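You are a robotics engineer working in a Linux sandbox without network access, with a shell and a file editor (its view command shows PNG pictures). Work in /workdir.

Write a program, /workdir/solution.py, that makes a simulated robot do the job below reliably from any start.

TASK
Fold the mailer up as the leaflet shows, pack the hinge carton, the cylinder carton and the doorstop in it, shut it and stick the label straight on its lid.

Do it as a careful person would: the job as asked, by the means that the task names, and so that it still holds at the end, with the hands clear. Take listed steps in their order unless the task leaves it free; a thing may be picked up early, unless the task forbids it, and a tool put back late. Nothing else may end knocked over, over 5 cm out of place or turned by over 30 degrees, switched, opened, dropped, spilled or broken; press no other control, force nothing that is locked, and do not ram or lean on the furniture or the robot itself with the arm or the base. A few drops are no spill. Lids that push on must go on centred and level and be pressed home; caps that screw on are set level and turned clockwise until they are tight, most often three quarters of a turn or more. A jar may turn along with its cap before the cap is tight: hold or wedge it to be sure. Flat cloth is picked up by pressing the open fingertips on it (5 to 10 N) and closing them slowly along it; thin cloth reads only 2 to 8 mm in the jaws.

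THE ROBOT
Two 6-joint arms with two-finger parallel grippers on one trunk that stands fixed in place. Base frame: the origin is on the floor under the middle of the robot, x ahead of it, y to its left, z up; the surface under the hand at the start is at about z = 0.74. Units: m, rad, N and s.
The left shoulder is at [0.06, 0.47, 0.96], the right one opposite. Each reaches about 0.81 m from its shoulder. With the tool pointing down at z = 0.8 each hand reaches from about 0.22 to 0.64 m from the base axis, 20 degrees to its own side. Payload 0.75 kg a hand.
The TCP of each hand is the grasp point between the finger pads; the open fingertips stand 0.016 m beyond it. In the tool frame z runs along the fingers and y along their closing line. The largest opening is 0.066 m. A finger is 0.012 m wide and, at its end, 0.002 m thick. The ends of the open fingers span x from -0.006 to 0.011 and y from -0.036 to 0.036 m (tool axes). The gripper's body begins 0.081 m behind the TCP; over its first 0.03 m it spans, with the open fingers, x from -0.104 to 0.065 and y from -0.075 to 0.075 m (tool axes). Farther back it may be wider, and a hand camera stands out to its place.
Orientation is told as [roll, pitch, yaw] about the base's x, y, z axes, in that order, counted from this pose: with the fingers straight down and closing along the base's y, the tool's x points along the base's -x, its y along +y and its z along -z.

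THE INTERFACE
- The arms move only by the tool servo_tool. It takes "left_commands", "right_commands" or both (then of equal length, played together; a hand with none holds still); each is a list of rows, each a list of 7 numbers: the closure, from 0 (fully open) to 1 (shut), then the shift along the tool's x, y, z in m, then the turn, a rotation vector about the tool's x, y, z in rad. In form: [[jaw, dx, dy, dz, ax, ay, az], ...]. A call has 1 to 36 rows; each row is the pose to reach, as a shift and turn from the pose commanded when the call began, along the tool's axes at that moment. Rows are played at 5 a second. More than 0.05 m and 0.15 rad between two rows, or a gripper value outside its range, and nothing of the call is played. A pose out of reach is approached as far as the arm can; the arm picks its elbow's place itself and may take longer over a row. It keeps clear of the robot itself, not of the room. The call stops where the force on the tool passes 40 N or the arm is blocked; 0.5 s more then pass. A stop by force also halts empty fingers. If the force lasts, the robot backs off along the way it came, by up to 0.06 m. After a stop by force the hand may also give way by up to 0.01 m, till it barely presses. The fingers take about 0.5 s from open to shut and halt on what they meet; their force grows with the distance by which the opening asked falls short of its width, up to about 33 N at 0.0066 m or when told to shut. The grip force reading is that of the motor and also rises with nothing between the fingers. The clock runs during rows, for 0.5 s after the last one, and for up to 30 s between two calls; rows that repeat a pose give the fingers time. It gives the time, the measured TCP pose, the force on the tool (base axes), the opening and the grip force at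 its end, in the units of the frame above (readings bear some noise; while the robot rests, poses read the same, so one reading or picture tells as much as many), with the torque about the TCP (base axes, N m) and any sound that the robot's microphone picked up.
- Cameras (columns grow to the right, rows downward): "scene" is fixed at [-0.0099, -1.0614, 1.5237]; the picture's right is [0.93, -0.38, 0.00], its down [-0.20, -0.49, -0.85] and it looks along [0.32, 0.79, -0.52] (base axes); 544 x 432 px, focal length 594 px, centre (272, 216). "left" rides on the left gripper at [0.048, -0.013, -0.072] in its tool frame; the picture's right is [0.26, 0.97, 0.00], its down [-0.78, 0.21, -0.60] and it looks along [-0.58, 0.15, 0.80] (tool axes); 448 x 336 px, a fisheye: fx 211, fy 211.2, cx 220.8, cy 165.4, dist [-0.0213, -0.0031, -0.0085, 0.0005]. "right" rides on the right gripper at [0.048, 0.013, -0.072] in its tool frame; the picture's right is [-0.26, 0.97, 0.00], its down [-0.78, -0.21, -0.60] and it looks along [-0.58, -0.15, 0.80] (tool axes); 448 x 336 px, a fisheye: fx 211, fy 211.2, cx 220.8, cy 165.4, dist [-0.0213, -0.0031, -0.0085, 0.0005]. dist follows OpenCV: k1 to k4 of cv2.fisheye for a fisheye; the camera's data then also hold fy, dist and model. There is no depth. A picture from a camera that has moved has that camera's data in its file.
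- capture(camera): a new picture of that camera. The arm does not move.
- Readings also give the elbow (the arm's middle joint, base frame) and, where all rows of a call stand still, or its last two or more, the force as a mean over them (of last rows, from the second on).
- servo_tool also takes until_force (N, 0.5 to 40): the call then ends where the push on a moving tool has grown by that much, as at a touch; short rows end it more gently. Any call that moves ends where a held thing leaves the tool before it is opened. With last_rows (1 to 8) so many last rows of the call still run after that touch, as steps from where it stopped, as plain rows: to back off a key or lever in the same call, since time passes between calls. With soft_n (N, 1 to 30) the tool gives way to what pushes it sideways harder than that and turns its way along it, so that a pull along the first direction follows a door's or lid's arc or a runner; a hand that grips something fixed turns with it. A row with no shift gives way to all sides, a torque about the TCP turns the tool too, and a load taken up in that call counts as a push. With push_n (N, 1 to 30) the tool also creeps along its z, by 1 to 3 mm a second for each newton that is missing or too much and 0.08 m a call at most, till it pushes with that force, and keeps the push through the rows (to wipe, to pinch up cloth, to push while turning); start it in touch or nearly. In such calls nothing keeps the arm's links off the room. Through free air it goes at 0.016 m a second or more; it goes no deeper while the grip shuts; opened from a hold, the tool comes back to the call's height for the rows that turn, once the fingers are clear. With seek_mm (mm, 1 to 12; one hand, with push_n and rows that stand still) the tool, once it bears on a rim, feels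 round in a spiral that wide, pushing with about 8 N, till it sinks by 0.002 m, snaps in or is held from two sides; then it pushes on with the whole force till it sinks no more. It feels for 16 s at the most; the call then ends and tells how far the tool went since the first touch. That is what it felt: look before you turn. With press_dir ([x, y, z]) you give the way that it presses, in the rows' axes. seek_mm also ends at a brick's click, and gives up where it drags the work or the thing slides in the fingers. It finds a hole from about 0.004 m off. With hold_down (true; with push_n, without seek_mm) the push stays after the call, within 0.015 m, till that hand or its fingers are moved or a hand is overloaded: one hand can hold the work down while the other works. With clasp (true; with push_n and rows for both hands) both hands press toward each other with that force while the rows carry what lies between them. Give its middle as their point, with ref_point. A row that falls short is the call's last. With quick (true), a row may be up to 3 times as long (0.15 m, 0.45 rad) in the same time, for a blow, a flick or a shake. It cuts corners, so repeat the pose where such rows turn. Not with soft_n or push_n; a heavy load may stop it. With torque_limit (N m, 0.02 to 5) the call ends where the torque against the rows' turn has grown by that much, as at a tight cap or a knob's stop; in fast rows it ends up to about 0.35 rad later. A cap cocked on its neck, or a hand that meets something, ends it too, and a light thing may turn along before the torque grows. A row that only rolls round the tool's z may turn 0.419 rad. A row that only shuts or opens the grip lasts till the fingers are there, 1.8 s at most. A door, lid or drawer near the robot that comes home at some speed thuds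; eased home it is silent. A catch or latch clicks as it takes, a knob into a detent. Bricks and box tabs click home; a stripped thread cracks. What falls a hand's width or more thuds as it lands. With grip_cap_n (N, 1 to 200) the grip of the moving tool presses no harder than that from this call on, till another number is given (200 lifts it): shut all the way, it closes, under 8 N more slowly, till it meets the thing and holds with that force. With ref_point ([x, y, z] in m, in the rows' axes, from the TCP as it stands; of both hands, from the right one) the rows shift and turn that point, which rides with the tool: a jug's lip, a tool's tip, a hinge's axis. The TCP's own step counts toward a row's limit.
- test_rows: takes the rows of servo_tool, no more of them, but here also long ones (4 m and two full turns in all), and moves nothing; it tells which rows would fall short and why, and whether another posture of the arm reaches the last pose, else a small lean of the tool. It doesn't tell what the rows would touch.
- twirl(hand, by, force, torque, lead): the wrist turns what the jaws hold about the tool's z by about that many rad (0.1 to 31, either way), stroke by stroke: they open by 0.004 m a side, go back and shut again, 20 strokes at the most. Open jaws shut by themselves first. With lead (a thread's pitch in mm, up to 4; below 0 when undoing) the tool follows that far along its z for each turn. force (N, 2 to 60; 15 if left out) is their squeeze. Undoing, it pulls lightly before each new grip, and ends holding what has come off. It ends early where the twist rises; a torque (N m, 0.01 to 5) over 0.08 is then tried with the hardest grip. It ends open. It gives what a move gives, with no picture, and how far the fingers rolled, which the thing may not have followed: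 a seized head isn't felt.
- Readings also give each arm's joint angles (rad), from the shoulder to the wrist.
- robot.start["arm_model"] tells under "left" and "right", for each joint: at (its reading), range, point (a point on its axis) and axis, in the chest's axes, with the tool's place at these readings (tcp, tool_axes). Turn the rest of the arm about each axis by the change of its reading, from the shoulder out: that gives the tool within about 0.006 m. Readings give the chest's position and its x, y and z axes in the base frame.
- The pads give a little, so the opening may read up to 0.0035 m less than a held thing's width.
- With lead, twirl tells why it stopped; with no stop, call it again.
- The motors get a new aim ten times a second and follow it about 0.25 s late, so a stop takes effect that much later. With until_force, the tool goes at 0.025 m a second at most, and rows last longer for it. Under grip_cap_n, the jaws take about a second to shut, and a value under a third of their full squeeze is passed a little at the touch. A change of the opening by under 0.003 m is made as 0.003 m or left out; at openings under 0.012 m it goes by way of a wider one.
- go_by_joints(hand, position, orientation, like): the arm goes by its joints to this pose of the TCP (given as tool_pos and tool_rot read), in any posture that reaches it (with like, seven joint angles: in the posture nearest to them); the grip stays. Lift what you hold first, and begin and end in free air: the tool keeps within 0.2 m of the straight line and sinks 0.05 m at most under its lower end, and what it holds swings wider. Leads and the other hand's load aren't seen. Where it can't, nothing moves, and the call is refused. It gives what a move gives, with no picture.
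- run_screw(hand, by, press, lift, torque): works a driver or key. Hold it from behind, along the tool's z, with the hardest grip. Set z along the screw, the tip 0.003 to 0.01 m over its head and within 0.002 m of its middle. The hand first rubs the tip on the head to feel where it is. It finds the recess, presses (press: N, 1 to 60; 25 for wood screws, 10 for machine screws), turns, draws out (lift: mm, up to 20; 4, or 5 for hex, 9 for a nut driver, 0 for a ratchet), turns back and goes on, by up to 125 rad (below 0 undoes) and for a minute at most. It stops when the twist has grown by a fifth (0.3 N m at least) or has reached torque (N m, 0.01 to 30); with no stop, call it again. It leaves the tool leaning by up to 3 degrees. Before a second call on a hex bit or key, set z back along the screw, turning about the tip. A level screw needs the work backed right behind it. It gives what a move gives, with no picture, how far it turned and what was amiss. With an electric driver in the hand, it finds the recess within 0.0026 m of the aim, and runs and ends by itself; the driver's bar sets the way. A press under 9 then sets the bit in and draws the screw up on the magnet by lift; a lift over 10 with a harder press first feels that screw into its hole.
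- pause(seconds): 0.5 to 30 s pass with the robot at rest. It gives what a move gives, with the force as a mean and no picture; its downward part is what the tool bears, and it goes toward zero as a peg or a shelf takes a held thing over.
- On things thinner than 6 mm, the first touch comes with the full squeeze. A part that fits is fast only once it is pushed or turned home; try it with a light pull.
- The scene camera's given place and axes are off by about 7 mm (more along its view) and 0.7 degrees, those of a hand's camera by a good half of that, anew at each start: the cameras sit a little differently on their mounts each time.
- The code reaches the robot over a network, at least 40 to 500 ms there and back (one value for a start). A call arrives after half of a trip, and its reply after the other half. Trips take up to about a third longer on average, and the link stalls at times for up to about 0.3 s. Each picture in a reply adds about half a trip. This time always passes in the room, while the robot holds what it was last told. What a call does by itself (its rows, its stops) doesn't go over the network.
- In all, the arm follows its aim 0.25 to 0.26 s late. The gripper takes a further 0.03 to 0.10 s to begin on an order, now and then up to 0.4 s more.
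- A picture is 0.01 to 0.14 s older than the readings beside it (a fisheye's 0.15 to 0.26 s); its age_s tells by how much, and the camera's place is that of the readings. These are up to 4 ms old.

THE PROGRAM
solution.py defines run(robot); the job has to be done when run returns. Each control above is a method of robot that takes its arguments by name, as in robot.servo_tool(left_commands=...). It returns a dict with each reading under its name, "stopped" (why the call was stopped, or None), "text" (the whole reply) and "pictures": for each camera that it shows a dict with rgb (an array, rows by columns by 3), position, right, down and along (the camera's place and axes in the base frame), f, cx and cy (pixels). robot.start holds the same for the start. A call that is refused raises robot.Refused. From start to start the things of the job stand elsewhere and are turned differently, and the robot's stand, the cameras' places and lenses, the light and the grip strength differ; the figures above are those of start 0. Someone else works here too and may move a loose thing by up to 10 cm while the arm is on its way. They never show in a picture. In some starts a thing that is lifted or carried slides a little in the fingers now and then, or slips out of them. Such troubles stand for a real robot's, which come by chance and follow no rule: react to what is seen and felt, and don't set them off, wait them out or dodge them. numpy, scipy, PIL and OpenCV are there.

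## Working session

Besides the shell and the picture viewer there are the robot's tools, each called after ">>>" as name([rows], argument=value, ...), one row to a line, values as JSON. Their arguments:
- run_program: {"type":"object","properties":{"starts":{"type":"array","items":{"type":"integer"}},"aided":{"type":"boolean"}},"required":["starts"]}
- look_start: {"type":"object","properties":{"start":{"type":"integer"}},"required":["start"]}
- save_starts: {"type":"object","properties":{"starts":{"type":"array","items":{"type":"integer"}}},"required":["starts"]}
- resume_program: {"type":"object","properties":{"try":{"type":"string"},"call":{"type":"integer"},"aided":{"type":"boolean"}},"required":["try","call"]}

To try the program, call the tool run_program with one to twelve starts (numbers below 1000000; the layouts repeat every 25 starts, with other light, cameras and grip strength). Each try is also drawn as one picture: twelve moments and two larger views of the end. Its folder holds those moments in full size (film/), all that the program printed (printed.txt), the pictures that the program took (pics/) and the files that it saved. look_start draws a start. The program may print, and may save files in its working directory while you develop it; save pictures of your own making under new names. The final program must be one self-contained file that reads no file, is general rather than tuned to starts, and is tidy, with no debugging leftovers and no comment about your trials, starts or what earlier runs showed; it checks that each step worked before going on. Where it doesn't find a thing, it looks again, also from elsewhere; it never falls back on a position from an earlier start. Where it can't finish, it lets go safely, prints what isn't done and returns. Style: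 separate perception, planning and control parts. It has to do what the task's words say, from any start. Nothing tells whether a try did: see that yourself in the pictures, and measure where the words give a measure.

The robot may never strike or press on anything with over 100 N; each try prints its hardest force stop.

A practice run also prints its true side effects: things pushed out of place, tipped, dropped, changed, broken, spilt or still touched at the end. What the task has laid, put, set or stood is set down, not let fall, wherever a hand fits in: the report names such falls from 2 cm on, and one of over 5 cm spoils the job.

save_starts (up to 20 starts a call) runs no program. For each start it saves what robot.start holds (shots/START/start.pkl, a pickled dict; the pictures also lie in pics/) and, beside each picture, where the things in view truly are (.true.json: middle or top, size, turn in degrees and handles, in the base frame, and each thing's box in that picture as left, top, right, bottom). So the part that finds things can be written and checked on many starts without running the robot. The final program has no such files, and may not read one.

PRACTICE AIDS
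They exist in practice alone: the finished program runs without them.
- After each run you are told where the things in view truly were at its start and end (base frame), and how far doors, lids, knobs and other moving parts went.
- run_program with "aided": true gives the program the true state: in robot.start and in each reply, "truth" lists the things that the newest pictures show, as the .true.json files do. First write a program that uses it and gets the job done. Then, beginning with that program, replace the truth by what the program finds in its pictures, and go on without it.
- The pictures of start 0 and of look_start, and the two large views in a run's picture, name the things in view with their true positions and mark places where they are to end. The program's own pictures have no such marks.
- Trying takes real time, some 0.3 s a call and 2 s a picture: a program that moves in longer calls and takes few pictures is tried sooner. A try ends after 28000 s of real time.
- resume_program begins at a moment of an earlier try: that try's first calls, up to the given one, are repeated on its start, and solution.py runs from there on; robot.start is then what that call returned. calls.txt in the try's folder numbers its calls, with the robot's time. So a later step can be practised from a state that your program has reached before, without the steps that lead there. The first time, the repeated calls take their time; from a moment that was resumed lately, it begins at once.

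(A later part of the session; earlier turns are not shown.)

>>> run_program(starts=[13,9,21,23,10,4], aided=true)

```text
start 13: the program ran to its end; ended at 1140 s after 532 calls; force stops 0; side effects: none; picture: runs/071_start13/film.png
truly, at the start (base frame, m): mailer middle [0.354, -0.002, 0.741], turned -91.0 degrees; hinge carton middle [0.306, 0.349, 0.749], turned 152.0 degrees; mailer inside top [0.358, -0.002, 0.743], turned -91.0 degrees; cylinder carton middle [0.436, 0.292, 0.75], turned -53.0 degrees; doorstop middle [0.587, 0.301, 0.75], turned -29.0 degrees; label middle [0.53, -0.295, 0.815], turned -102.0 degrees; mailer left inner wall middle [0.358, 0.203, 0.741], turned to 0.0 degrees (shut 90.0, open 0.0); mailer left wall top middle [0.358, 0.168, 0.741], turned to 0.0 degrees (shut 90.0, open 0.0); mailer front wall middle [0.261, 0.0, 0.741], turned to 0.0 degrees (shut 90.0, open 0.0); mailer right front ear middle [0.26, -0.127, 0.741], turned to -0.0 degrees (shut 90.0, open 0.0); mailer right outer wall middle [0.352, -0.137, 0.741], turned to 0.0 degrees (shut 90.0, open 0.0); mailer left outer wall middle [0.357, 0.133, 0.741], turned to 0.0 degrees (shut 90.0, open 0.0); mailer right wall top middle [0.351, -0.171, 0.741], turned to 0.0 degrees (shut 90.0, open 0.0); mailer left back ear middle [0.448, 0.124, 0.741], turned to 0.0 degrees (shut 90.0, open 0.0); mailer right inner wall middle [0.35, -0.206, 0.741], turned to 0.0 degrees (shut 90.0, open 0.0); mailer left front ear middle [0.265, 0.128, 0.741], turned to -0.0 degrees (shut 90.0, open 0.0)
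truly, at the end (base frame, m): label middle [0.368, -0.017, 0.804], turned -95.0 degrees; mailer right wall top middle [0.369, -0.103, 0.805], turned to 80.5 degrees (shut 90.0, open 0.0); mailer left wall top middle [0.369, 0.097, 0.805], turned to 80.7 degrees (shut 90.0, open 0.0); mailer right lid wing middle [0.37, -0.095, 0.779], turned to 89.1 degrees (shut 90.0, open 0.0); mailer right outer wall middle [0.369, -0.107, 0.773], turned to 89.6 degrees (shut 90.0, open 0.0); mailer left lid wing middle [0.37, 0.089, 0.779], turned to 89.1 degrees (shut 90.0, open 0.0); mailer right inner wall middle [0.369, -0.099, 0.775], turned to 98.7 degrees (shut 90.0, open 0.0); mailer left outer wall middle [0.369, 0.1, 0.773], turned to 89.6 degrees (shut 90.0, open 0.0); mailer left inner wall middle [0.369, 0.093, 0.775], turned to 98.5 degrees (shut 90.0, open 0.0); mailer lid middle [0.37, -0.003, 0.802], turned to 91.5 degrees (shut 90.0, open 0.0); mailer front wall middle [0.308, -0.003, 0.773], turned to 89.4 degrees (shut 90.0, open 0.0); label feeder middle [0.572, -0.304, 0.777], turned -102.0 degrees
truly, parts that move: mailer left inner wall turns from 90 (shut) to 0 (open) degrees: 0 at the start, -0.2 to 111.6 on the way, 98.5 at the end; mailer left wall top turns from 90 (shut) to 0 (open) degrees: 0 at the start, -0.2 to 99.1 on the way, 80.7 at the end; mailer front wall turns from 90 (shut) to 0 (open) degrees: 0 at the start, -0.2 to 134.6 on the way, 89.4 at the end; mailer right front ear turns from 90 (shut) to 0 (open) degrees: -0 at the start, -2.8 to 168.3 on the way, 89.5 at the end; mailer right outer wall turns from 90 (shut) to 0 (open) degrees: 0 at the start, 0 to 90.5 on the way, 89.6 at the end; mailer left outer wall turns from 90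 (shut) to 0 (open) degrees: 0 at the start, -0.1 to 90.4 on the way, 89.6 at the end; mailer right wall top turns from 90 (shut) to 0 (open) degrees: 0 at the start, -0.1 to 99.1 on the way, 80.5 at the end; mailer left back ear turns from 90 (shut) to 0 (open) degrees: 0 at the start, -26.9 to 164.2 on the way, 89.6 at the end
complete

start 9: the program ran to its end; ended at 478 s after 242 calls; force stops 1, the hardest at 40 N; side effects: none; picture: runs/071_start9/film.png
truly, at the start (base frame, m): mailer middle [0.326, -0.016, 0.741], turned -95.0 degrees; hinge carton middle [0.356, 0.308, 0.749], turned -58.0 degrees; mailer inside top [0.33, -0.016, 0.743], turned -95.0 degrees; cylinder carton middle [0.521, 0.357, 0.75], turned -33.0 degrees; doorstop middle [0.579, 0.247, 0.75], turned -162.0 degrees; label middle [0.619, -0.258, 0.815], turned -78.0 degrees; mailer left inner wall middle [0.345, 0.188, 0.741], turned to 0.0 degrees (shut 90.0, open 0.0); mailer left wall top middle [0.342, 0.154, 0.741], turned to 0.0 degrees (shut 90.0, open 0.0); mailer left outer wall middle [0.339, 0.119, 0.741], turned to 0.0 degrees (shut 90.0, open 0.0); mailer right outer wall middle [0.314, -0.15, 0.741], turned to 0.0 degrees (shut 90.0, open 0.0); mailer right front ear middle [0.223, -0.134, 0.741], turned to -0.0 degrees (shut 90.0, open 0.0); mailer front wall middle [0.234, -0.007, 0.741], turned to 0.0 degrees (shut 90.0, open 0.0); mailer left front ear middle [0.247, 0.12, 0.741], turned to -0.0 degrees (shut 90.0, open 0.0); mailer right wall top middle [0.31, -0.185, 0.741], turned to 0.0 degrees (shut 90.0, open 0.0); mailer left back ear middle [0.43, 0.103, 0.741], turned to 0.0 degrees (shut 90.0, open 0.0); mailer right back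 ear middle [0.406, -0.151, 0.741], turned to 0.0 degrees (shut 90.0, open 0.0)
truly, at the end (base frame, m): mailer middle [0.368, -0.014, 0.741], turned -94.0 degrees; hinge carton middle [0.351, 0.431, 0.749], turned 0.0 degrees; mailer inside top [0.372, -0.014, 0.743], turned -94.0 degrees; cylinder carton middle [0.521, 0.357, 0.75], turned -33.0 degrees; doorstop middle [0.579, 0.247, 0.75], turned -162.0 degrees; label middle [0.619, -0.258, 0.815], turned -78.0 degrees; mailer right front ear middle [0.307, -0.113, 0.781], turned to 82.6 degrees (shut 90.0, open 0.0); mailer left inner wall middle [0.378, 0.116, 0.822], turned to 64.1 degrees (shut 90.0, open 0.0); mailer right back ear middle [0.415, -0.127, 0.781], turned to 69.2 degrees (shut 90.0, open 0.0); mailer right outer wall middle [0.358, -0.148, 0.742], turned to 0.3 degrees (shut 90.0, open 0.0); mailer right wall top middle [0.355, -0.183, 0.742], turned to 0.1 degrees (shut 90.0, open 0.0); mailer right inner wall middle [0.353, -0.217, 0.742], turned to 0.3 degrees (shut 90.0, open 0.0); mailer left wall top middle [0.379, 0.132, 0.793], turned to 9.5 degrees (shut 90.0, open 0.0); mailer right lid wing middle [0.484, -0.138, 0.848], turned to 1.2 degrees (shut 90.0, open 0.0); mailer left front ear middle [0.323, 0.094, 0.781], turned to 82.6 degrees (shut 90.0, open 0.0); mailer left outer wall middle [0.378, 0.11, 0.766], turned to 50.1 degrees (shut 90.0, open 0.0)
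truly, parts that move: mailer left inner wall turns from 90 (shut) to 0 (open) degrees: 0 at the start, -0.1 to 109.5 on the way, 64.1 at the end; mailer left wall top turns from 90 (shut) to 0 (open) degrees: 0 at the start, -0.2 to 13.1 on the way, 9.5 at the end; mailer left outer wall turns from 90 (shut) to 0 (open) degrees: 0 at the start, 0 to 90.8 on the way, 50.1 at the end; mailer right outer wall turns from 90 (shut) to 0 (open) degrees: 0 at the start, -0.8 to 2 on the way, 0.3 at the end; mailer right front ear turns from 90 (shut) to 0 (open) degrees: -0 at the start, -2.7 to 169.1 on the way, 82.6 at the end; mailer front wall turns from 90 (shut) to 0 (open) degrees: 0 at the start, -0.6 to 89.9 on the way, 60.4 at the end; mailer left front ear turns from 90 (shut) to 0 (open) degrees: -0 at the start, -28.6 to 163.5 on the way, 82.6 at the end; mailer right wall top turns from 90 (shut) to 0 (open) degrees: 0 at the start, -0.2 to 0.8 on the way, 0.1 at the end
FAILED at roll the left side 7x2

start 21: the program ran to its end; ended at 1028 s after 550 calls; force stops 0; side effects: none; picture: runs/071_start21/film.png
truly, at the start (base frame, m): mailer middle [0.353, -0.014, 0.741], turned -85.0 degrees; hinge carton middle [0.369, 0.321, 0.749], turned 62.0 degrees; mailer inside top [0.357, -0.014, 0.743], turned -85.0 degrees; cylinder carton middle [0.471, 0.327, 0.75], turned -37.0 degrees; doorstop middle [0.607, 0.208, 0.75], turned -28.0 degrees; label middle [0.446, -0.392, 0.815], turned -84.0 degrees; mailer right outer wall middle [0.365, -0.149, 0.741], turned to 0.0 degrees (shut 90.0, open 0.0); mailer right front ear middle [0.272, -0.149, 0.741], turned to -0.0 degrees (shut 90.0, open 0.0); mailer right wall top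 middle [0.368, -0.184, 0.741], turned to 0.0 degrees (shut 90.0, open 0.0); mailer front wall middle [0.26, -0.023, 0.741], turned to 0.0 degrees (shut 90.0, open 0.0); mailer right back ear middle [0.455, -0.133, 0.741], turned to 0.0 degrees (shut 90.0, open 0.0); mailer right inner wall middle [0.371, -0.218, 0.741], turned to 0.0 degrees (shut 90.0, open 0.0); mailer back wall middle [0.445, -0.006, 0.741], turned to -0.0 degrees (shut 90.0, open 0.0); mailer left outer wall middle [0.341, 0.12, 0.741], turned to 0.0 degrees (shut 90.0, open 0.0); mailer left front ear middle [0.25, 0.104, 0.741], turned to -0.0 degrees (shut 90.0, open 0.0); mailer right lid wing middle [0.547, -0.113, 0.741], turned to 0.0 degrees (shut 90.0, open 0.0)
truly, at the end (base frame, m): label middle [0.38, -0.035, 0.804], turned -94.0 degrees; mailer left wall top middle [0.374, 0.091, 0.805], turned to 81.0 degrees (shut 90.0, open 0.0); mailer right wall top middle [0.372, -0.109, 0.805], turned to 80.6 degrees (shut 90.0, open 0.0); mailer left lid wing middle [0.375, 0.083, 0.779], turned to 89.1 degrees (shut 90.0, open 0.0); mailer left outer wall middle [0.375, 0.094, 0.773], turned to 89.6 degrees (shut 90.0, open 0.0); mailer right lid wing middle [0.373, -0.102, 0.779], turned to 89.1 degrees (shut 90.0, open 0.0); mailer left inner wall middle [0.374, 0.087, 0.775], turned to 98.3 degrees (shut 90.0, open 0.0); mailer right outer wall middle [0.372, -0.113, 0.773], turned to 89.6 degrees (shut 90.0, open 0.0); mailer right inner wall middle [0.372, -0.106, 0.775], turned to 98.7 degrees (shut 90.0, open 0.0); mailer lid middle [0.374, -0.009, 0.802], turned to 91.5 degrees (shut 90.0, open 0.0); mailer front wall middle [0.311, -0.008, 0.773], turned to 89.4 degrees (shut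 90.0, open 0.0); label feeder middle [0.489, -0.387, 0.777], turned -84.0 degrees
truly, parts that move: mailer right outer wall turns from 90 (shut) to 0 (open) degrees: 0 at the start, -0.1 to 90.4 on the way, 89.6 at the end; mailer right front ear turns from 90 (shut) to 0 (open) degrees: -0 at the start, -2.8 to 164.4 on the way, 89.5 at the end; mailer right wall top turns from 90 (shut) to 0 (open) degrees: 0 at the start, -0.2 to 99.3 on the way, 80.6 at the end; mailer front wall turns from 90 (shut) to 0 (open) degrees: 0 at the start, -0.3 to 90.2 on the way, 89.4 at the end; mailer right back ear turns from 90 (shut) to 0 (open) degrees: 0 at the start, -2.1 to 167.6 on the way, 89.6 at the end; mailer right inner wall turns from 90 (shut) to 0 (open) degrees: 0 at the start, 0 to 109.8 on the way, 98.7 at the end; mailer back wall turns from 90 (shut) to 0 (open) degrees: -0 at the start, -0 to 91.1 on the way, 90.7 at the end; mailer left outer wall turns from 90 (shut) to 0 (open) degrees: 0 at the start, -0.1 to 90.4 on the way, 89.6 at the end
complete 16x2

start 23: the program ran to its end; ended at 409 s after 199 calls; force stops 0; side effects: none; picture: runs/071_start23/film.png
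truly, at the start (base frame, m): mailer middle [0.292, 0.033, 0.741], turned -85.0 degrees; hinge carton middle [0.344, 0.369, 0.749], turned -12.0 degrees; mailer inside top [0.296, 0.033, 0.743], turned -85.0 degrees; cylinder carton middle [0.491, 0.395, 0.75], turned -175.0 degrees; doorstop middle [0.325, 0.457, 0.75], turned 150.0 degrees; label middle [0.312, -0.274, 0.815], turned -121.0 degrees; mailer front wall middle [0.199, 0.024, 0.741], turned to 0.0 degrees (shut 90.0, open 0.0); mailer back wall middle [0.385, 0.041, 0.741], turned to -0.0 degrees (shut 90.0, open 0.0); mailer right outer wall middle [0.304, -0.102, 0.741], turned to 0.0 degrees (shut 90.0, open 0.0); mailer right front ear middle [0.212, -0.103, 0.741], turned to -0.0 degrees (shut 90.0, open 0.0); mailer right back ear middle [0.395, -0.086, 0.741], turned to 0.0 degrees (shut 90.0, open 0.0); mailer right wall top middle [0.308, -0.136, 0.741], turned to 0.0 degrees (shut 90.0, open 0.0); mailer left outer wall middle [0.279, 0.167, 0.741], turned to 0.0 degrees (shut 90.0, open 0.0); mailer left front ear middle [0.188, 0.151, 0.741], turned to -0.0 degrees (shut 90.0, open 0.0); mailer left back ear middle [0.371, 0.168, 0.741], turned to 0.0 degrees (shut 90.0, open 0.0); mailer right inner wall middle [0.311, -0.171, 0.741], turned to 0.0 degrees (shut 90.0, open 0.0)
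truly, at the end (base frame, m): mailer middle [0.361, 0.089, 0.741], turned -85.0 degrees; hinge carton middle [0.431, 0.519, 0.749], turned 121.0 degrees; mailer inside top [0.365, 0.09, 0.743], turned -85.0 degrees; cylinder carton middle [0.548, 0.446, 0.75], turned -29.0 degrees; label middle [0.312, -0.274, 0.815], turned -121.0 degrees; mailer left wall top middle [0.345, 0.258, 0.742], turned to -0.1 degrees (shut 90.0, open 0.0); mailer left inner wall middle [0.342, 0.293, 0.742], turned to 0.1 degrees (shut 90.0, open 0.0); mailer left front ear middle [0.258, 0.207, 0.746], turned to 8.6 degrees (shut 90.0, open 0.0); mailer left outer wall middle [0.348, 0.224, 0.742], turned to 0.0 degrees (shut 90.0, open 0.0); mailer right front ear middle [0.282, -0.046, 0.742], turned to 0.7 degrees (shut 90.0, open 0.0); mailer left lid wing middle [0.478, 0.216, 0.846], turned to -7.1 degrees (shut 90.0, open 0.0); mailer left back ear middle [0.425, 0.223, 0.768], turned to 1.5 degrees (shut 90.0, open 0.0); mailer right outer wall middle [0.374, -0.045, 0.742], turned to 0.2 degrees (shut 90.0, open 0.0); mailer right lid wing middle [0.497, -0.014, 0.848], turned to 0.7 degrees (shut 90.0, open 0.0); mailer right wall top middle [0.377, -0.08, 0.742], turned to -0.3 degrees (shut 90.0, open 0.0); mailer right back ear middle [0.45, -0.03, 0.767], turned to -1.3 degrees (shut 90.0, open 0.0)
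truly, parts that move: mailer front wall turns from 90 (shut) to 0 (open) degrees: 0 at the start, 0 to 0.1 on the way, 0.1 at the end; mailer back wall turns from 90 (shut) to 0 (open) degrees: -0 at the start, -0 to 61.4 on the way, 61.4 at the end; mailer right outer wall turns from 90 (shut) to 0 (open) degrees: 0 at the start, 0 to 2.2 on the way, 0.2 at the end; mailer right front ear turns from 90 (shut) to 0 (open) degrees: -0 at the start, -0 to 1.4 on the way, 0.7 at the end; mailer right back ear turns from 90 (shut) to 0 (open) degrees: 0 at the start, -4.1 to 1 on the way, -1.3 at the end; mailer right wall top turns from 90 (shut) to 0 (open) degrees: 0 at the start, -0.3 to 0.7 on the way, -0.3 at the end; mailer left outer wall turns from 90 (shut) to 0 (open) degrees: 0 at the start, -0.3 to 0.1 on the way, 0 at the end; mailer left front ear turns from 90 (shut) to 0 (open) degrees: -0 at the start, -0 to 10.6 on the way, 8.6 at the end
FAILED at fold the front wall 2x2

start 10: the program ran to its end; ended at 1090 s after 582 calls; force stops 0; side effects: none; picture: runs/071_start10/film.png
truly, at the start (base frame, m): mailer middle [0.293, 0.007, 0.741], turned -91.0 degrees; hinge carton middle [0.304, 0.32, 0.749], turned 136.0 degrees; mailer inside top [0.297, 0.007, 0.743], turned -91.0 degrees; cylinder carton middle [0.431, 0.292, 0.75], turned -129.0 degrees; doorstop middle [0.417, 0.401, 0.75], turned -141.0 degrees; label middle [0.396, -0.301, 0.815], turned -100.0 degrees; mailer front wall middle [0.2, 0.008, 0.741], turned to 0.0 degrees (shut 90.0, open 0.0); mailer right outer wall middle [0.291, -0.128, 0.741], turned to 0.0 degrees (shut 90.0, open 0.0); mailer back wall middle [0.386, 0.006, 0.741], turned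 to -0.0 degrees (shut 90.0, open 0.0); mailer right front ear middle [0.2, -0.12, 0.741], turned to -0.0 degrees (shut 90.0, open 0.0); mailer right back ear middle [0.383, -0.122, 0.741], turned to 0.0 degrees (shut 90.0, open 0.0); mailer right wall top middle [0.291, -0.163, 0.741], turned to 0.0 degrees (shut 90.0, open 0.0); mailer left inner wall middle [0.295, 0.211, 0.741], turned to 0.0 degrees (shut 90.0, open 0.0); mailer left outer wall middle [0.294, 0.142, 0.741], turned to 0.0 degrees (shut 90.0, open 0.0); mailer right inner wall middle [0.291, -0.197, 0.741], turned to 0.0 degrees (shut 90.0, open 0.0); mailer left front ear middle [0.202, 0.135, 0.741], turned to -0.0 degrees (shut 90.0, open 0.0)
truly, at the end (base frame, m): label middle [0.37, -0.01, 0.804], turned -93.0 degrees; mailer left wall top middle [0.375, 0.112, 0.805], turned to 81.4 degrees (shut 90.0, open 0.0); mailer right wall top middle [0.366, -0.088, 0.805], turned to 80.0 degrees (shut 90.0, open 0.0); mailer left lid wing middle [0.375, 0.105, 0.779], turned to 89.1 degrees (shut 90.0, open 0.0); mailer left outer wall middle [0.375, 0.116, 0.773], turned to 89.6 degrees (shut 90.0, open 0.0); mailer left inner wall middle [0.375, 0.109, 0.775], turned to 97.8 degrees (shut 90.0, open 0.0); mailer right lid wing middle [0.367, -0.08, 0.779], turned to 89.1 degrees (shut 90.0, open 0.0); mailer right outer wall middle [0.366, -0.091, 0.773], turned to 89.6 degrees (shut 90.0, open 0.0); mailer right inner wall middle [0.366, -0.084, 0.775], turned to 99.3 degrees (shut 90.0, open 0.0); mailer lid middle [0.371, 0.012, 0.802], turned to 91.5 degrees (shut 90.0, open 0.0); mailer front wall middle [0.309, 0.015, 0.773], turned to 89.3 degrees (shut 90.0, open 0.0); label feeder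 middle [0.438, -0.308, 0.777], turned -100.0 degrees; leaflet middle [0.724, -0.045, 0.873], turned -93.0 degrees
truly, parts that move: mailer front wall turns from 90 (shut) to 0 (open) degrees: 0 at the start, 0 to 90.2 on the way, 89.3 at the end; mailer right outer wall turns from 90 (shut) to 0 (open) degrees: 0 at the start, 0 to 90.4 on the way, 89.6 at the end; mailer back wall turns from 90 (shut) to 0 (open) degrees: -0 at the start, -0.2 to 91.1 on the way, 90.7 at the end; mailer right front ear turns from 90 (shut) to 0 (open) degrees: -0 at the start, -0.9 to 166 on the way, 89.6 at the end; mailer right back ear turns from 90 (shut) to 0 (open) degrees: 0 at the start, -1.5 to 170.3 on the way, 89.6 at the end; mailer right wall top turns from 90 (shut) to 0 (open) degrees: 0 at the start, -0.1 to 99.4 on the way, 80 at the end; mailer left inner wall turns from 90 (shut) to 0 (open) degrees: 0 at the start, 0 to 109.3 on the way, 97.8 at the end; mailer left outer wall turns from 90 (shut) to 0 (open) degrees: 0 at the start, -0.1 to 90.4 on the way, 89.6 at the end
complete 2x2 6x2

start 4: the program ran to its end; ended at 594 s after 331 calls; force stops 1, the hardest at 52 N; side effects: none; picture: runs/071_start4/film.png
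truly, at the start (base frame, m): mailer middle [0.256, 0.05, 0.741], turned -95.0 degrees; hinge carton middle [0.383, 0.405, 0.749], turned 63.0 degrees; mailer inside top [0.26, 0.049, 0.743], turned -95.0 degrees; cylinder carton middle [0.521, 0.228, 0.75], turned -122.0 degrees; doorstop middle [0.266, 0.376, 0.75], turned -164.0 degrees; label middle [0.436, -0.343, 0.815], turned -59.0 degrees; mailer left inner wall middle [0.274, 0.253, 0.741], turned to 0.0 degrees (shut 90.0, open 0.0); mailer left back ear middle [0.359, 0.169, 0.741], turned to 0.0 degrees (shut 90.0, open 0.0); mailer left wall top middle [0.271, 0.219, 0.741], turned to 0.0 degrees (shut 90.0, open 0.0); mailer left lid wing middle [0.451, 0.149, 0.741], turned to 0.0 degrees (shut 90.0, open 0.0); mailer back wall middle [0.349, 0.042, 0.741], turned to -0.0 degrees (shut 90.0, open 0.0); mailer right back ear middle [0.337, -0.085, 0.741], turned to 0.0 degrees (shut 90.0, open 0.0); mailer right outer wall middle [0.245, -0.085, 0.741], turned to 0.0 degrees (shut 90.0, open 0.0); mailer left outer wall middle [0.268, 0.184, 0.741], turned to 0.0 degrees (shut 90.0, open 0.0); mailer right wall top middle [0.242, -0.119, 0.741], turned to 0.0 degrees (shut 90.0, open 0.0); mailer front wall middle [0.164, 0.058, 0.741], turned to 0.0 degrees (shut 90.0, open 0.0)
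truly, at the end (base frame, m): mailer middle [0.417, 0.07, 0.741], turned -84.0 degrees; hinge carton middle [0.45, 0.503, 0.749], turned 149.0 degrees; mailer inside top [0.421, 0.07, 0.743], turned -84.0 degrees; cylinder carton middle [0.603, 0.341, 0.75], turned -90.0 degrees; doorstop middle [0.255, 0.442, 0.75], turned -159.0 degrees; label middle [0.436, -0.343, 0.815], turned -59.0 degrees; mailer left inner wall middle [0.403, 0.201, 0.823], turned to 48.8 degrees (shut 90.0, open 0.0); mailer left wall top middle [0.402, 0.215, 0.792], turned to 20.4 degrees (shut 90.0, open 0.0); mailer right front ear middle [0.372, -0.038, 0.782], turned to 84.4 degrees (shut 90.0, open 0.0); mailer left lid wing middle [0.524, 0.197, 0.851], turned to -3.2 degrees (shut 90.0, open 0.0); mailer right inner wall middle [0.438, -0.133, 0.742], turned to -0.0 degrees (shut 90.0, open 0.0); mailer right back ear middle [0.481, -0.036, 0.78], turned to 64.3 degrees (shut 90.0, open 0.0); mailer right wall top middle [0.434, -0.099, 0.742], turned to -0.0 degrees (shut 90.0, open 0.0); mailer right lid wing middle [0.546, -0.033, 0.852], turned to 0.3 degrees (shut 90.0, open 0.0); mailer left outer wall middle [0.404, 0.193, 0.765], turned to 49.1 degrees (shut 90.0, open 0.0); mailer right outer wall middle [0.431, -0.065, 0.742], turned to 0.1 degrees (shut 90.0, open 0.0)
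truly, parts that move: mailer left inner wall turns from 90 (shut) to 0 (open) degrees: 0 at the start, -0.1 to 93.4 on the way, 48.8 at the end; mailer left back ear turns from 90 (shut) to 0 (open) degrees: 0 at the start, -24.3 to 164.9 on the way, 83.3 at the end; mailer left wall top turns from 90 (shut) to 0 (open) degrees: 0 at the start, -0.2 to 21.4 on the way, 20.4 at the end; mailer left lid wing turns from 90 (shut) to 0 (open) degrees: 0 at the start, -17.5 to 0 on the way, -3.2 at the end; mailer back wall turns from 90 (shut) to 0 (open) degrees: -0 at the start, -0 to 91.4 on the way, 62.7 at the end; mailer right back ear turns from 90 (shut) to 0 (open) degrees: 0 at the start, -4.2 to 164.2 on the way, 64.3 at the end; mailer right outer wall turns from 90 (shut) to 0 (open) degrees: 0 at the start, -0.6 to 3.1 on the way, 0.1 at the end; mailer left outer wall turns from 90 (shut) to 0 (open) degrees: 0 at the start, -0.2 to 90.8 on the way, 49.1 at the end
FAILED at roll the left side 7x2
```

```bash
cd /workdir/runs; sed -n '/^== 7/,$p' 071_start9/log.txt | cut -c1-260; echo; echo ------; sed -n '/^== 7/,$p' 071_start4/log.txt | cut -c1-260
```

```text
== 7 roll the left side call 188 t=372 real 369
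  [194] roll_left_side:459<attempt:173 lr 0.79 0.85 [366.  -3.  -2.] d[ 3. -4. -1.] f=52 b=44 lid=-3? LfE=85/82 LbE=85 RfE=87 RbE=85
  [197] pinch_front:437<roll_left_side:466 r 0.88 [366.  -2.  -2.] d[ 3. -3. -1.] f=52 b=44 lid=-3? LfE=85/82 LbE=85 RfE=87 RbE=85
  [199] stopped in row 5 (right hand): the held thing left the tool; the commanded pose is now the measured one
    200 pinch_front:439<roll_left_side:466 r at[-61. -58.  39.] off[-1. -1. -0.] o8.4 Fz-0
    201 pinch_front:440<roll_left_side:466 r at[-60. -58.  39.] off[ 6. -0.  3.] o2.2 Fz4
  [203] roll_left_side:468<attempt:173 l 0.75 [367.  -5.  -2.] d[ 2. -5. -0.] f=88 b=45 lid=-3? LfE=85/82 LbE=85/82 RfE=87 RbE=84
    206 roll_left_side:471<attempt:173 r at[-63. -56.  39.] off[-1.  2.  5.] o2.4 Fz19
  [215] roll_left_side:476<attempt:173 lr 0.74 0.83 [367.  -7.  -3.] d[ 3. -4. -0.] f=66 b=47 lid=-3? LfE=86/83 LbE=84 Lo=37 RfE=88/86 RbE=86
  [218] pinch_front:437<roll_left_side:479 l 0.86 [366.  -8.  -4.] d[ 2. -5. -1.] f=66 b=47 lid=-3 LfE=86/83 LbE=84? Lo=38 RfE=88/86 RbE=86
    221 pinch_front:440<roll_left_side:479 l at[-64.  57.  37.] off[ 2. -1.  1.] o2.2 Fz2
    222 roll_left_side:480<attempt:173 l at[-62.  56.  38.] off[-1. -2.  4.] o2.2 Fz4
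    224 roll_left_side:482<attempt:173 r at[ -0. -77.  55.] off[-1.  3.  6.] o4.1 Fz8
  [228] roll_left_side:487<attempt:173 l 0.65 [365.  -9.  -5.] d[ 3. -6. -1.] f=84/68! b=92 LfE=86? LbE=85? Lo=32? RfE=88/86 RbE=86/88
    232 roll:449<roll_left_side:490 l at[ 3. 73. 55.] off[ 10. -14.  35.] o41.3 Fz34
    233 roll:450<roll_left_side:490 l at[ 3. 76. 54.] off[ 10. -24.  37.] o37.8 Fz20
    234 roll:453<roll_left_side:490 l at[ 2. 75. 56.] off[  9. -24.  39.] o37.8 Fz26
    235 roll:453<roll_left_side:490 l at[ 2. 75. 58.] off[  9. -24.  41.] o38.3 Fz26
    236 roll:453<roll_left_side:490 l at[ 4. 80. 59.] off[ 11. -19.  42.] o27.0 Fz30
  [237] stopped in row 4 (left hand): the force on the tool passed its limit at 40 N (the readings are from after the stop); the commanded pose is now the measured one
    238 roll:453<roll_left_side:490 r at[  3. -78.  53.] off[-1.  2.  4.] o3.2 Fz7
    238 roll:453<roll_left_side:490 l at[ 4. 79. 59.] off[ 0. -0.  0.] o26.2 Fz4
Setback, trying to roll the left side: stopped in row 4 (left hand): the force on the tool passed its limit at 40 N (the readings are from after the stop); the commanded pose is now the measured one.
    239 let_go:76<attempt:177 l at[ 5. 80. 60.] off[1. 0. 1.] o42.1 Fz2
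    241 let_go:76<attempt:177 r at[  2. -76.  58.] off[-1.  3.  9.] o18.1 Fz14
== 7 roll the left side AGAIN call 242 t=478 real 482
Setback, trying to roll the left side: the hands find no place to bear on the card.
== end FAILED at roll the left side call 242 t=478 real 482

------
== 7 roll the left side call 251 t=450 real 453
  [257] roll_left_side:459<attempt:173 lr 0.80 0.76 [399.  89.   5.] d[-4. -1. -0.] f=50 b=46 LfE=87/83 LbE=86/83 RfE=87 RbE=83
  [260] pinch_front:437<roll_left_side:466 r 0.86 [401.  90.   4.] d[-2. -0. -1.] f=50 b=46 LfE=87/83 LbE=86/83 RfE=87 RbE=83
  [262] stopped in row 5 (right hand): the held thing left the tool; the commanded pose is now the measured one
    263 pinch_front:439<roll_left_side:466 r at[-64. -56.  43.] off[0. 0. 0.] o8.5 Fz-0
    264 pinch_front:440<roll_left_side:466 r at[-61. -57.  43.] off[5. 1. 7.] o2.2 Fz2
  [266] roll_left_side:468<attempt:173 l 0.89 [403.  86.   5.] d[-2. -1.  0.] f=88 b=47 LfE=87/83 LbE=86/83 RfE=87/85 RbE=83
    269 roll_left_side:471<attempt:173 r at[-58. -57.  43.] off[ 4.  1. 10.] o2.2 Fz20
  [278] roll_left_side:476<attempt:173 lr 0.81 0.89 [408.  80.   4.] d[-4. -2.  0.] f=64 b=48 LfE=87/83 LbE=85 Lo=36 RfE=88/85 RbE=83
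  [281] pinch_front:437<roll_left_side:479 l 0.87 [408.  81.   5.] d[-4. -1.  1.] f=64 b=48 LfE=86/83 LbE=85? Lo=37 RfE=88/85 RbE=83
    284 pinch_front:440<roll_left_side:479 l at[-65.  58.  37.] off[1. 0. 1.] o2.2 Fz3
    285 roll_left_side:480<attempt:173 l at[-62.  58.  35.] off[-1.  0.  0.] o2.2 Fz3
    287 roll_left_side:482<attempt:173 r at[  3. -78.  54.] off[2. 3. 8.] o3.3 Fz0
  [291] roll_left_side:487<attempt:173 l 0.70 [407.  83.   2.] d[-7. -1. -2.] f=83/66! b=90 LfE=87? LbE=86? Lo=34? RfE=88/85 RbE=82
  [295] stopped in row 15 (left hand): the force on the tool passed its limit at 52 N (the readings are from after the stop); the commanded pose is now the measured one
    296 roll:449<roll_left_side:490 r at[  6. -81.  53.] off[1. 1. 7.] o3.0 Fz2
    296 roll:449<roll_left_side:490 l at[ 2. 68. 60.] off[0. 0. 0.] o37.4 Fz4
Setback, trying to roll the left side: stopped in row 15 (left hand): the force on the tool passed its limit at 52 N (the readings are from after the stop); the commanded pose is now the measured one.
    297 let_go:76<attempt:177 l at[ 2. 68. 60.] off[0. 0. 0.] o53.3 Fz2
    299 let_go:76<attempt:177 r at[  7. -80.  59.] off[ 2.  2. 13.] o18.5 Fz7
== 7 roll the left side AGAIN call 300 t=544 real 544
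  fit hinge carton 0.96 [435. 470. 120.] d[-1. -3.  1.] z0.749 t0
    306 pick:265<clear_way:303 l at[ 42. 386.   3.] off[-1.  0. -2.] o51.4 Fz6
    307 pick:266<clear_way:303 l at[ 40. 387.  36.] off[-3.  1. -4.] o51.4 Fz-6
    310 put:281<park:294 l at[ 58. 416.   4.] off[-1.  1. -1.] o51.4 Fz2
    311 put:283<park:294 l at[ 55. 416.   4.] off[-5.  1. -3.] o59.6 Fz-4
  [319] roll_left_side:459<attempt:173 lr LOST 0.12 0.32 [426.  59.   2.] d[  9. -11.  -4.] f=83/56! b=90/63! LfE=45/83! LbE=45/83! Lo=34/49! Ltop=0/20! Li=0/49! Lw=-0/-3 RfE=65/84! RbE=80/64!
  [325] roll_left_side:459<attempt:173 lr LOST 0.06 0.17 [436.  69.  -3.] d[19. -1. -9.] f=83/56! b=90/63! LfE=55/83! LbE=50/83! Lo=34/49! Ltop=0/20! Li=0/49! RfE=100/84! RbE=55/64!
  [331] roll_left_side:459<attempt:173 lr LOST 0.16 0.27 [417.  34.   6.] d[ -0. -36.  -0.] f=83/56! b=90/63! LfE=45? LbE=45/83! Lo=34/49! Ltop=0/20! Li=0/49! Lw=-0/-3 RfE=105/84! RbE=45/64!
Setback, trying to roll the left side: the mailer is not to be made out.
== end FAILED at roll the left side call 331 t=594 real 579
```

```bash
cd /workdir/runs; for s in 13 21 10; do echo "--- $s"; sed -n '/^== 7/,/^== 8/p' 071_start$s/log.txt | cut -c1-220; done
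```

```text
--- 13
== 7 roll the left side call 206 t=445 real 438
  [210] drag:329<prepare:313 lr 0.74 0.79 [369.  96.  -0.] d[ 2.  2. -0.] f=51 b=45 LfE=89/85 LbE=86 RfE=92/86 RbE=88/85
    212 drag:334<prepare:313 lr at[ 30. 201.   3.] off[0. 1. 5.] o65.9 Fz19
    213 drag:335<prepare:313 lr at[30. 99.  4.] off[5. 4. 7.] o65.4 Fz12
  [216] drag:340<prepare:313 lr 0.56 0.58 [370.   3.  -1.] d[ 2.  1. -1.] f=51 b=46 lid=-3 LfE=89/84 LbE=86 RfE=92/86 RbE=89/85
  [222] roll_left_side:459<attempt:173 lr 0.80 0.85 [370.   4.  -1.] d[ 2.  2. -1.] f=51 b=49 lid=-3 LfE=89/84 LbE=87/84 RfE=90/86 RbE=87
  [225] pinch_front:437<roll_left_side:466 r 0.87 [370.   4.  -1.] d[ 2.  2. -1.] f=51 b=49 lid=-3? LfE=89/84 LbE=87/84 RfE=90/86 RbE=86
  [227] stopped in row 5 (right hand): the held thing left the tool; the commanded pose is now the measured one
    228 pinch_front:439<roll_left_side:466 r at[-64. -56.  40.] off[ 2. -0.  1.] o8.4 Fz-0
    229 pinch_front:440<roll_left_side:466 r at[-63. -56.  41.] off[3. 2. 5.] o3.2 Fz1
  [231] roll_left_side:468<attempt:173 l 0.87 [369.   3.  -1.] d[ 0.  2. -0.] f=86 b=49 lid=-3? LfE=89/84 LbE=87/84 RfE=90/86 RbE=86
    234 roll_left_side:471<attempt:173 r at[-60. -58.  42.] off[ 2. -0.  8.] o2.1 Fz17
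  [243] roll_left_side:476<attempt:173 lr 0.81 0.91 [373.  -2.  -2.] d[ 2.  2. -0.] f=66 b=50 lid=-3 LfE=88/85 LbE=86 Lo=37 RfE=90/86 RbE=85
  [246] pinch_front:437<roll_left_side:479 l 0.92 [373.  -3.  -2.] d[ 2.  1. -0.] f=66 b=50 lid=-3 LfE=88/85 LbE=86? Lo=38 RfE=90/86 RbE=85
    249 pinch_front:440<roll_left_side:479 l at[-64.  57.  37.] off[ 2. -1.  1.] o2.3 Fz2
    250 roll_left_side:480<attempt:173 l at[-62.  56.  38.] off[-0. -2.  3.] o2.3 Fz5
    252 roll_left_side:482<attempt:173 r at[  1. -80.  54.] off[1. 1. 6.] o3.0 Fz6
  [256] roll_left_side:487<attempt:173 l 0.86 [372.  -2.  -2.] d[ 1.  1. -0.] f=86 b=92 lid=-2 LfE=87? LbE=87? Lo=35? RfE=90/86 RbE=85
    260 roll:449<roll_left_side:490 l at[-4. 84. 25.] off[ 3. -3.  5.] o35.7 Fz6
    261 roll:450<roll_left_side:490 l at[-5. 93. 22.] off[ 2. -7.  5.] o19.0 Fz-3
    262 roll:453<roll_left_side:490 l at[-5. 94. 24.] off[ 2. -5.  7.] o18.1 Fz6
    263 roll:453<roll_left_side:490 l at[-3. 98. 24.] off[ 4. -2.  7.] o12.5 Fz10
    264 roll:453<roll_left_side:490 l at[-4. 96. 23.] off[ 3. -4.  6.] o9.1 Fz-3
  [265] heard: click, click
    265 roll:453<roll_left_side:490 l at[-3. 97. 24.] off[ 4. -2.  7.] o11.6 Fz7
  [273] roll_left_side:494<attempt:173 lr 0.69 0.81 [373.  -3.  -3.] d[ 2.  2. -1.] RfE=87 RbE=88
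== 8 roll the right side call 273 t=587 real 580
--- 21
== 7 roll the left side call 210 t=406 real 407
  [214] drag:329<prepare:313 lr 0.68 0.60 [375.  73.   2.] d[4. 5. 1.] f=50 b=43 lid=7? LfE=85/82 LbE=84 RfE=86/83 RbE=86
    216 drag:334<prepare:313 lr at[ 30. 200.   3.] off[-0.  0.  5.] o65.9 Fz15
    217 drag:335<prepare:313 lr at[ 30. 119.   3.] off[6. 2. 6.] o65.5 Fz11
  [220] drag:340<prepare:313 lr 0.65 0.67 [370.  -0.  -1.] d[5. 5. 1.] f=50 b=44 lid=5/-0 LfE=85/82 LbE=84 RfE=86? RbE=86
  [226] roll_left_side:459<attempt:173 lr 0.83 0.81 [369.   0.  -1.] d[4. 5. 1.] f=51 b=48 lid=-3 LfE=86/82 LbE=84 RfE=85/83 RbE=85
  [229] pinch_front:437<roll_left_side:466 r 0.87 [369.   1.  -1.] d[4. 6. 1.] f=51 b=48 lid=-3? LfE=86/82 LbE=84 RfE=86/83 RbE=85
  [231] stopped in row 5 (right hand): the held thing left the tool; the commanded pose is now the measured one
    232 pinch_front:439<roll_left_side:466 r at[-61. -57.  42.] off[2. 1. 1.] o8.0 Fz1
    233 pinch_front:440<roll_left_side:466 r at[-61. -57.  43.] off[5. 1. 7.] o2.1 Fz0
  [235] roll_left_side:468<attempt:173 l 0.68 [372.  -1.  -2.] d[5. 5. 0.] f=88 b=47 lid=-3? LfE=86/82 LbE=85/82 RfE=86/83 RbE=85
    238 roll_left_side:471<attempt:173 r at[-61. -57.  42.] off[0. 1. 9.] o2.1 Fz23
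  [247] roll_left_side:476<attempt:173 lr 0.88 0.79 [375.  -5.  -2.] d[4. 5. 1.] f=65 b=49 lid=-3? LfE=86/82 LbE=84 Lo=36 RfE=86/83 RbE=85
  [250] pinch_front:437<roll_left_side:479 l 0.91 [374.  -5.  -2.] d[3. 5. 1.] f=65 b=49 lid=-3 LfE=85/82 LbE=84? Lo=37 RfE=86/83 RbE=85
    253 pinch_front:440<roll_left_side:479 l at[-61.  56.  40.] off[ 5. -2.  4.] o2.1 Fz4
    254 roll_left_side:480<attempt:173 l at[-61.  56.  39.] off[ 0. -2.  4.] o2.1 Fz7
    256 roll_left_side:482<attempt:173 r at[  3. -78.  55.] off[3. 3. 6.] o2.9 Fz9
  [260] roll_left_side:487<attempt:173 l 0.78 [376.  -6.  -2.] d[4. 4. 1.] f=89 b=90 lid=-3 LfE=85? LbE=85? Lo=31? RfE=86/82 RbE=85
    264 roll:449<roll_left_side:490 l at[-4. 84. 25.] off[ 3. -3.  5.] o36.3 Fz5
    265 roll:450<roll_left_side:490 l at[-5. 95. 25.] off[ 2. -5.  8.] o8.4 Fz-2
    266 roll:453<roll_left_side:490 l at[-5. 96. 24.] off[ 2. -4.  7.] o8.9 Fz8
  [267] heard: click, click
    267 roll:453<roll_left_side:490 l at[-1. 96. 28.] off[ 6. -4. 11.] o10.8 Fz10
  [275] roll_left_side:494<attempt:173 lr 0.72 0.73 [376.  -9.  -3.] d[4. 4. 1.] RfE=85 RbE=88/85
== 8 roll the right side call 275 t=522 real 523
--- 10
== 7 roll the left side call 273 t=522 real 513
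  [277] drag:329<prepare:313 lr 0.75 0.71 [399. 118.  -4.] d[ 1.  1. -0.] f=50 b=44 lid=-2 LfE=89/84 LbE=86 RfE=89/84 RbE=89
    279 drag:334<prepare:313 lr at[ 37. 200.  10.] off[ 7. -0. 12.] o63.6 Fz24
    280 drag:335<prepare:313 lr at[ 42. 146.  10.] off[14.  3. 13.] o64.2 Fz18
  [283] drag:340<prepare:313 lr 0.71 0.64 [386.  76. -10.] d[1. 1. 0.] f=50 b=45 lid=-3 LfE=89? LbE=86 RfE=89/84 RbE=89
  [289] roll_left_side:459<attempt:173 lr 0.79 0.79 [386.  77. -10.] d[1. 2. 0.] f=50 b=48 lid=-5/-1 LfE=86 LbE=87/84 RfE=86 RbE=88
  [292] pinch_front:437<roll_left_side:466 r 0.84 [386.  77. -10.] d[1. 2. 0.] f=50 b=48 lid=-5? LfE=86 LbE=87/84 RfE=86 RbE=88
  [294] stopped in row 5 (right hand): the held thing left the tool; the commanded pose is now the measured one
    295 pinch_front:439<roll_left_side:466 r at[-67. -55.  41.] off[-0.  0.  0.] o7.8 Fz1
    296 pinch_front:440<roll_left_side:466 r at[-64. -56.  44.] off[2. 2. 8.] o2.5 Fz1
  [298] roll_left_side:468<attempt:173 l 0.72 [386.  76. -10.] d[1. 1. 0.] f=88 b=48 lid=-4? LfE=86 LbE=87/84 RfE=86/84 RbE=87
    301 roll_left_side:471<attempt:173 r at[-60. -54.  44.] off[ 2.  4. 11.] o2.5 Fz14
  [310] roll_left_side:476<attempt:173 lr 0.78 0.83 [391.  74. -10.] d[1. 2. 1.] f=64 b=49 lid=-5? LfE=87/84 LbE=86 Lo=38 RfE=87/84 RbE=86
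  [313] pinch_front:437<roll_left_side:479 l 0.81 [391.  73. -10.] d[1. 1. 1.] f=65 b=49 lid=-5/-1 LfE=87/84 LbE=85? Lo=38 RfE=87/84 RbE=86
    314 pinch_front:438<roll_left_side:479 l at[-72.  59.  39.] off[2. 1. 3.] o64.0 Fz3
    316 pinch_front:440<roll_left_side:479 l at[-60.  57.  40.] off[ 6. -1.  4.] o2.1 Fz4
    317 roll_left_side:480<attempt:173 l at[-60.  57.  40.] off[ 2. -1.  5.] o2.1 Fz10
    319 roll_left_side:482<attempt:173 r at[  3. -77.  54.] off[2. 3. 7.] o3.6 Fz7
  [323] roll_left_side:487<attempt:173 l 0.76 [393.  73. -10.] d[ 0.  0. -0.] f=90 b=91 lid=-4/-1 LfE=87? LbE=86? Lo=34? RfE=87/83 RbE=86/93
    327 roll:449<roll_left_side:490 l at[-3. 84. 26.] off[ 4. -2.  6.] o34.4 Fz7
    328 roll:450<roll_left_side:490 l at[-3. 94. 24.] off[ 4. -5.  7.] o8.4 Fz2
    329 roll:453<roll_left_side:490 l at[-3. 95. 24.] off[ 4. -5.  7.] o8.9 Fz12
  [330] heard: click, click
    330 roll:453<roll_left_side:490 l at[-3. 95. 26.] off[ 4. -5.  9.] o11.2 Fz9
  [338] roll_left_side:494<attempt:173 lr 0.68 0.77 [393.  70. -11.] d[ 0.  1. -0.] RfE=86 RbE=90
== 8 roll the right side call 338 t=644 real 640
```

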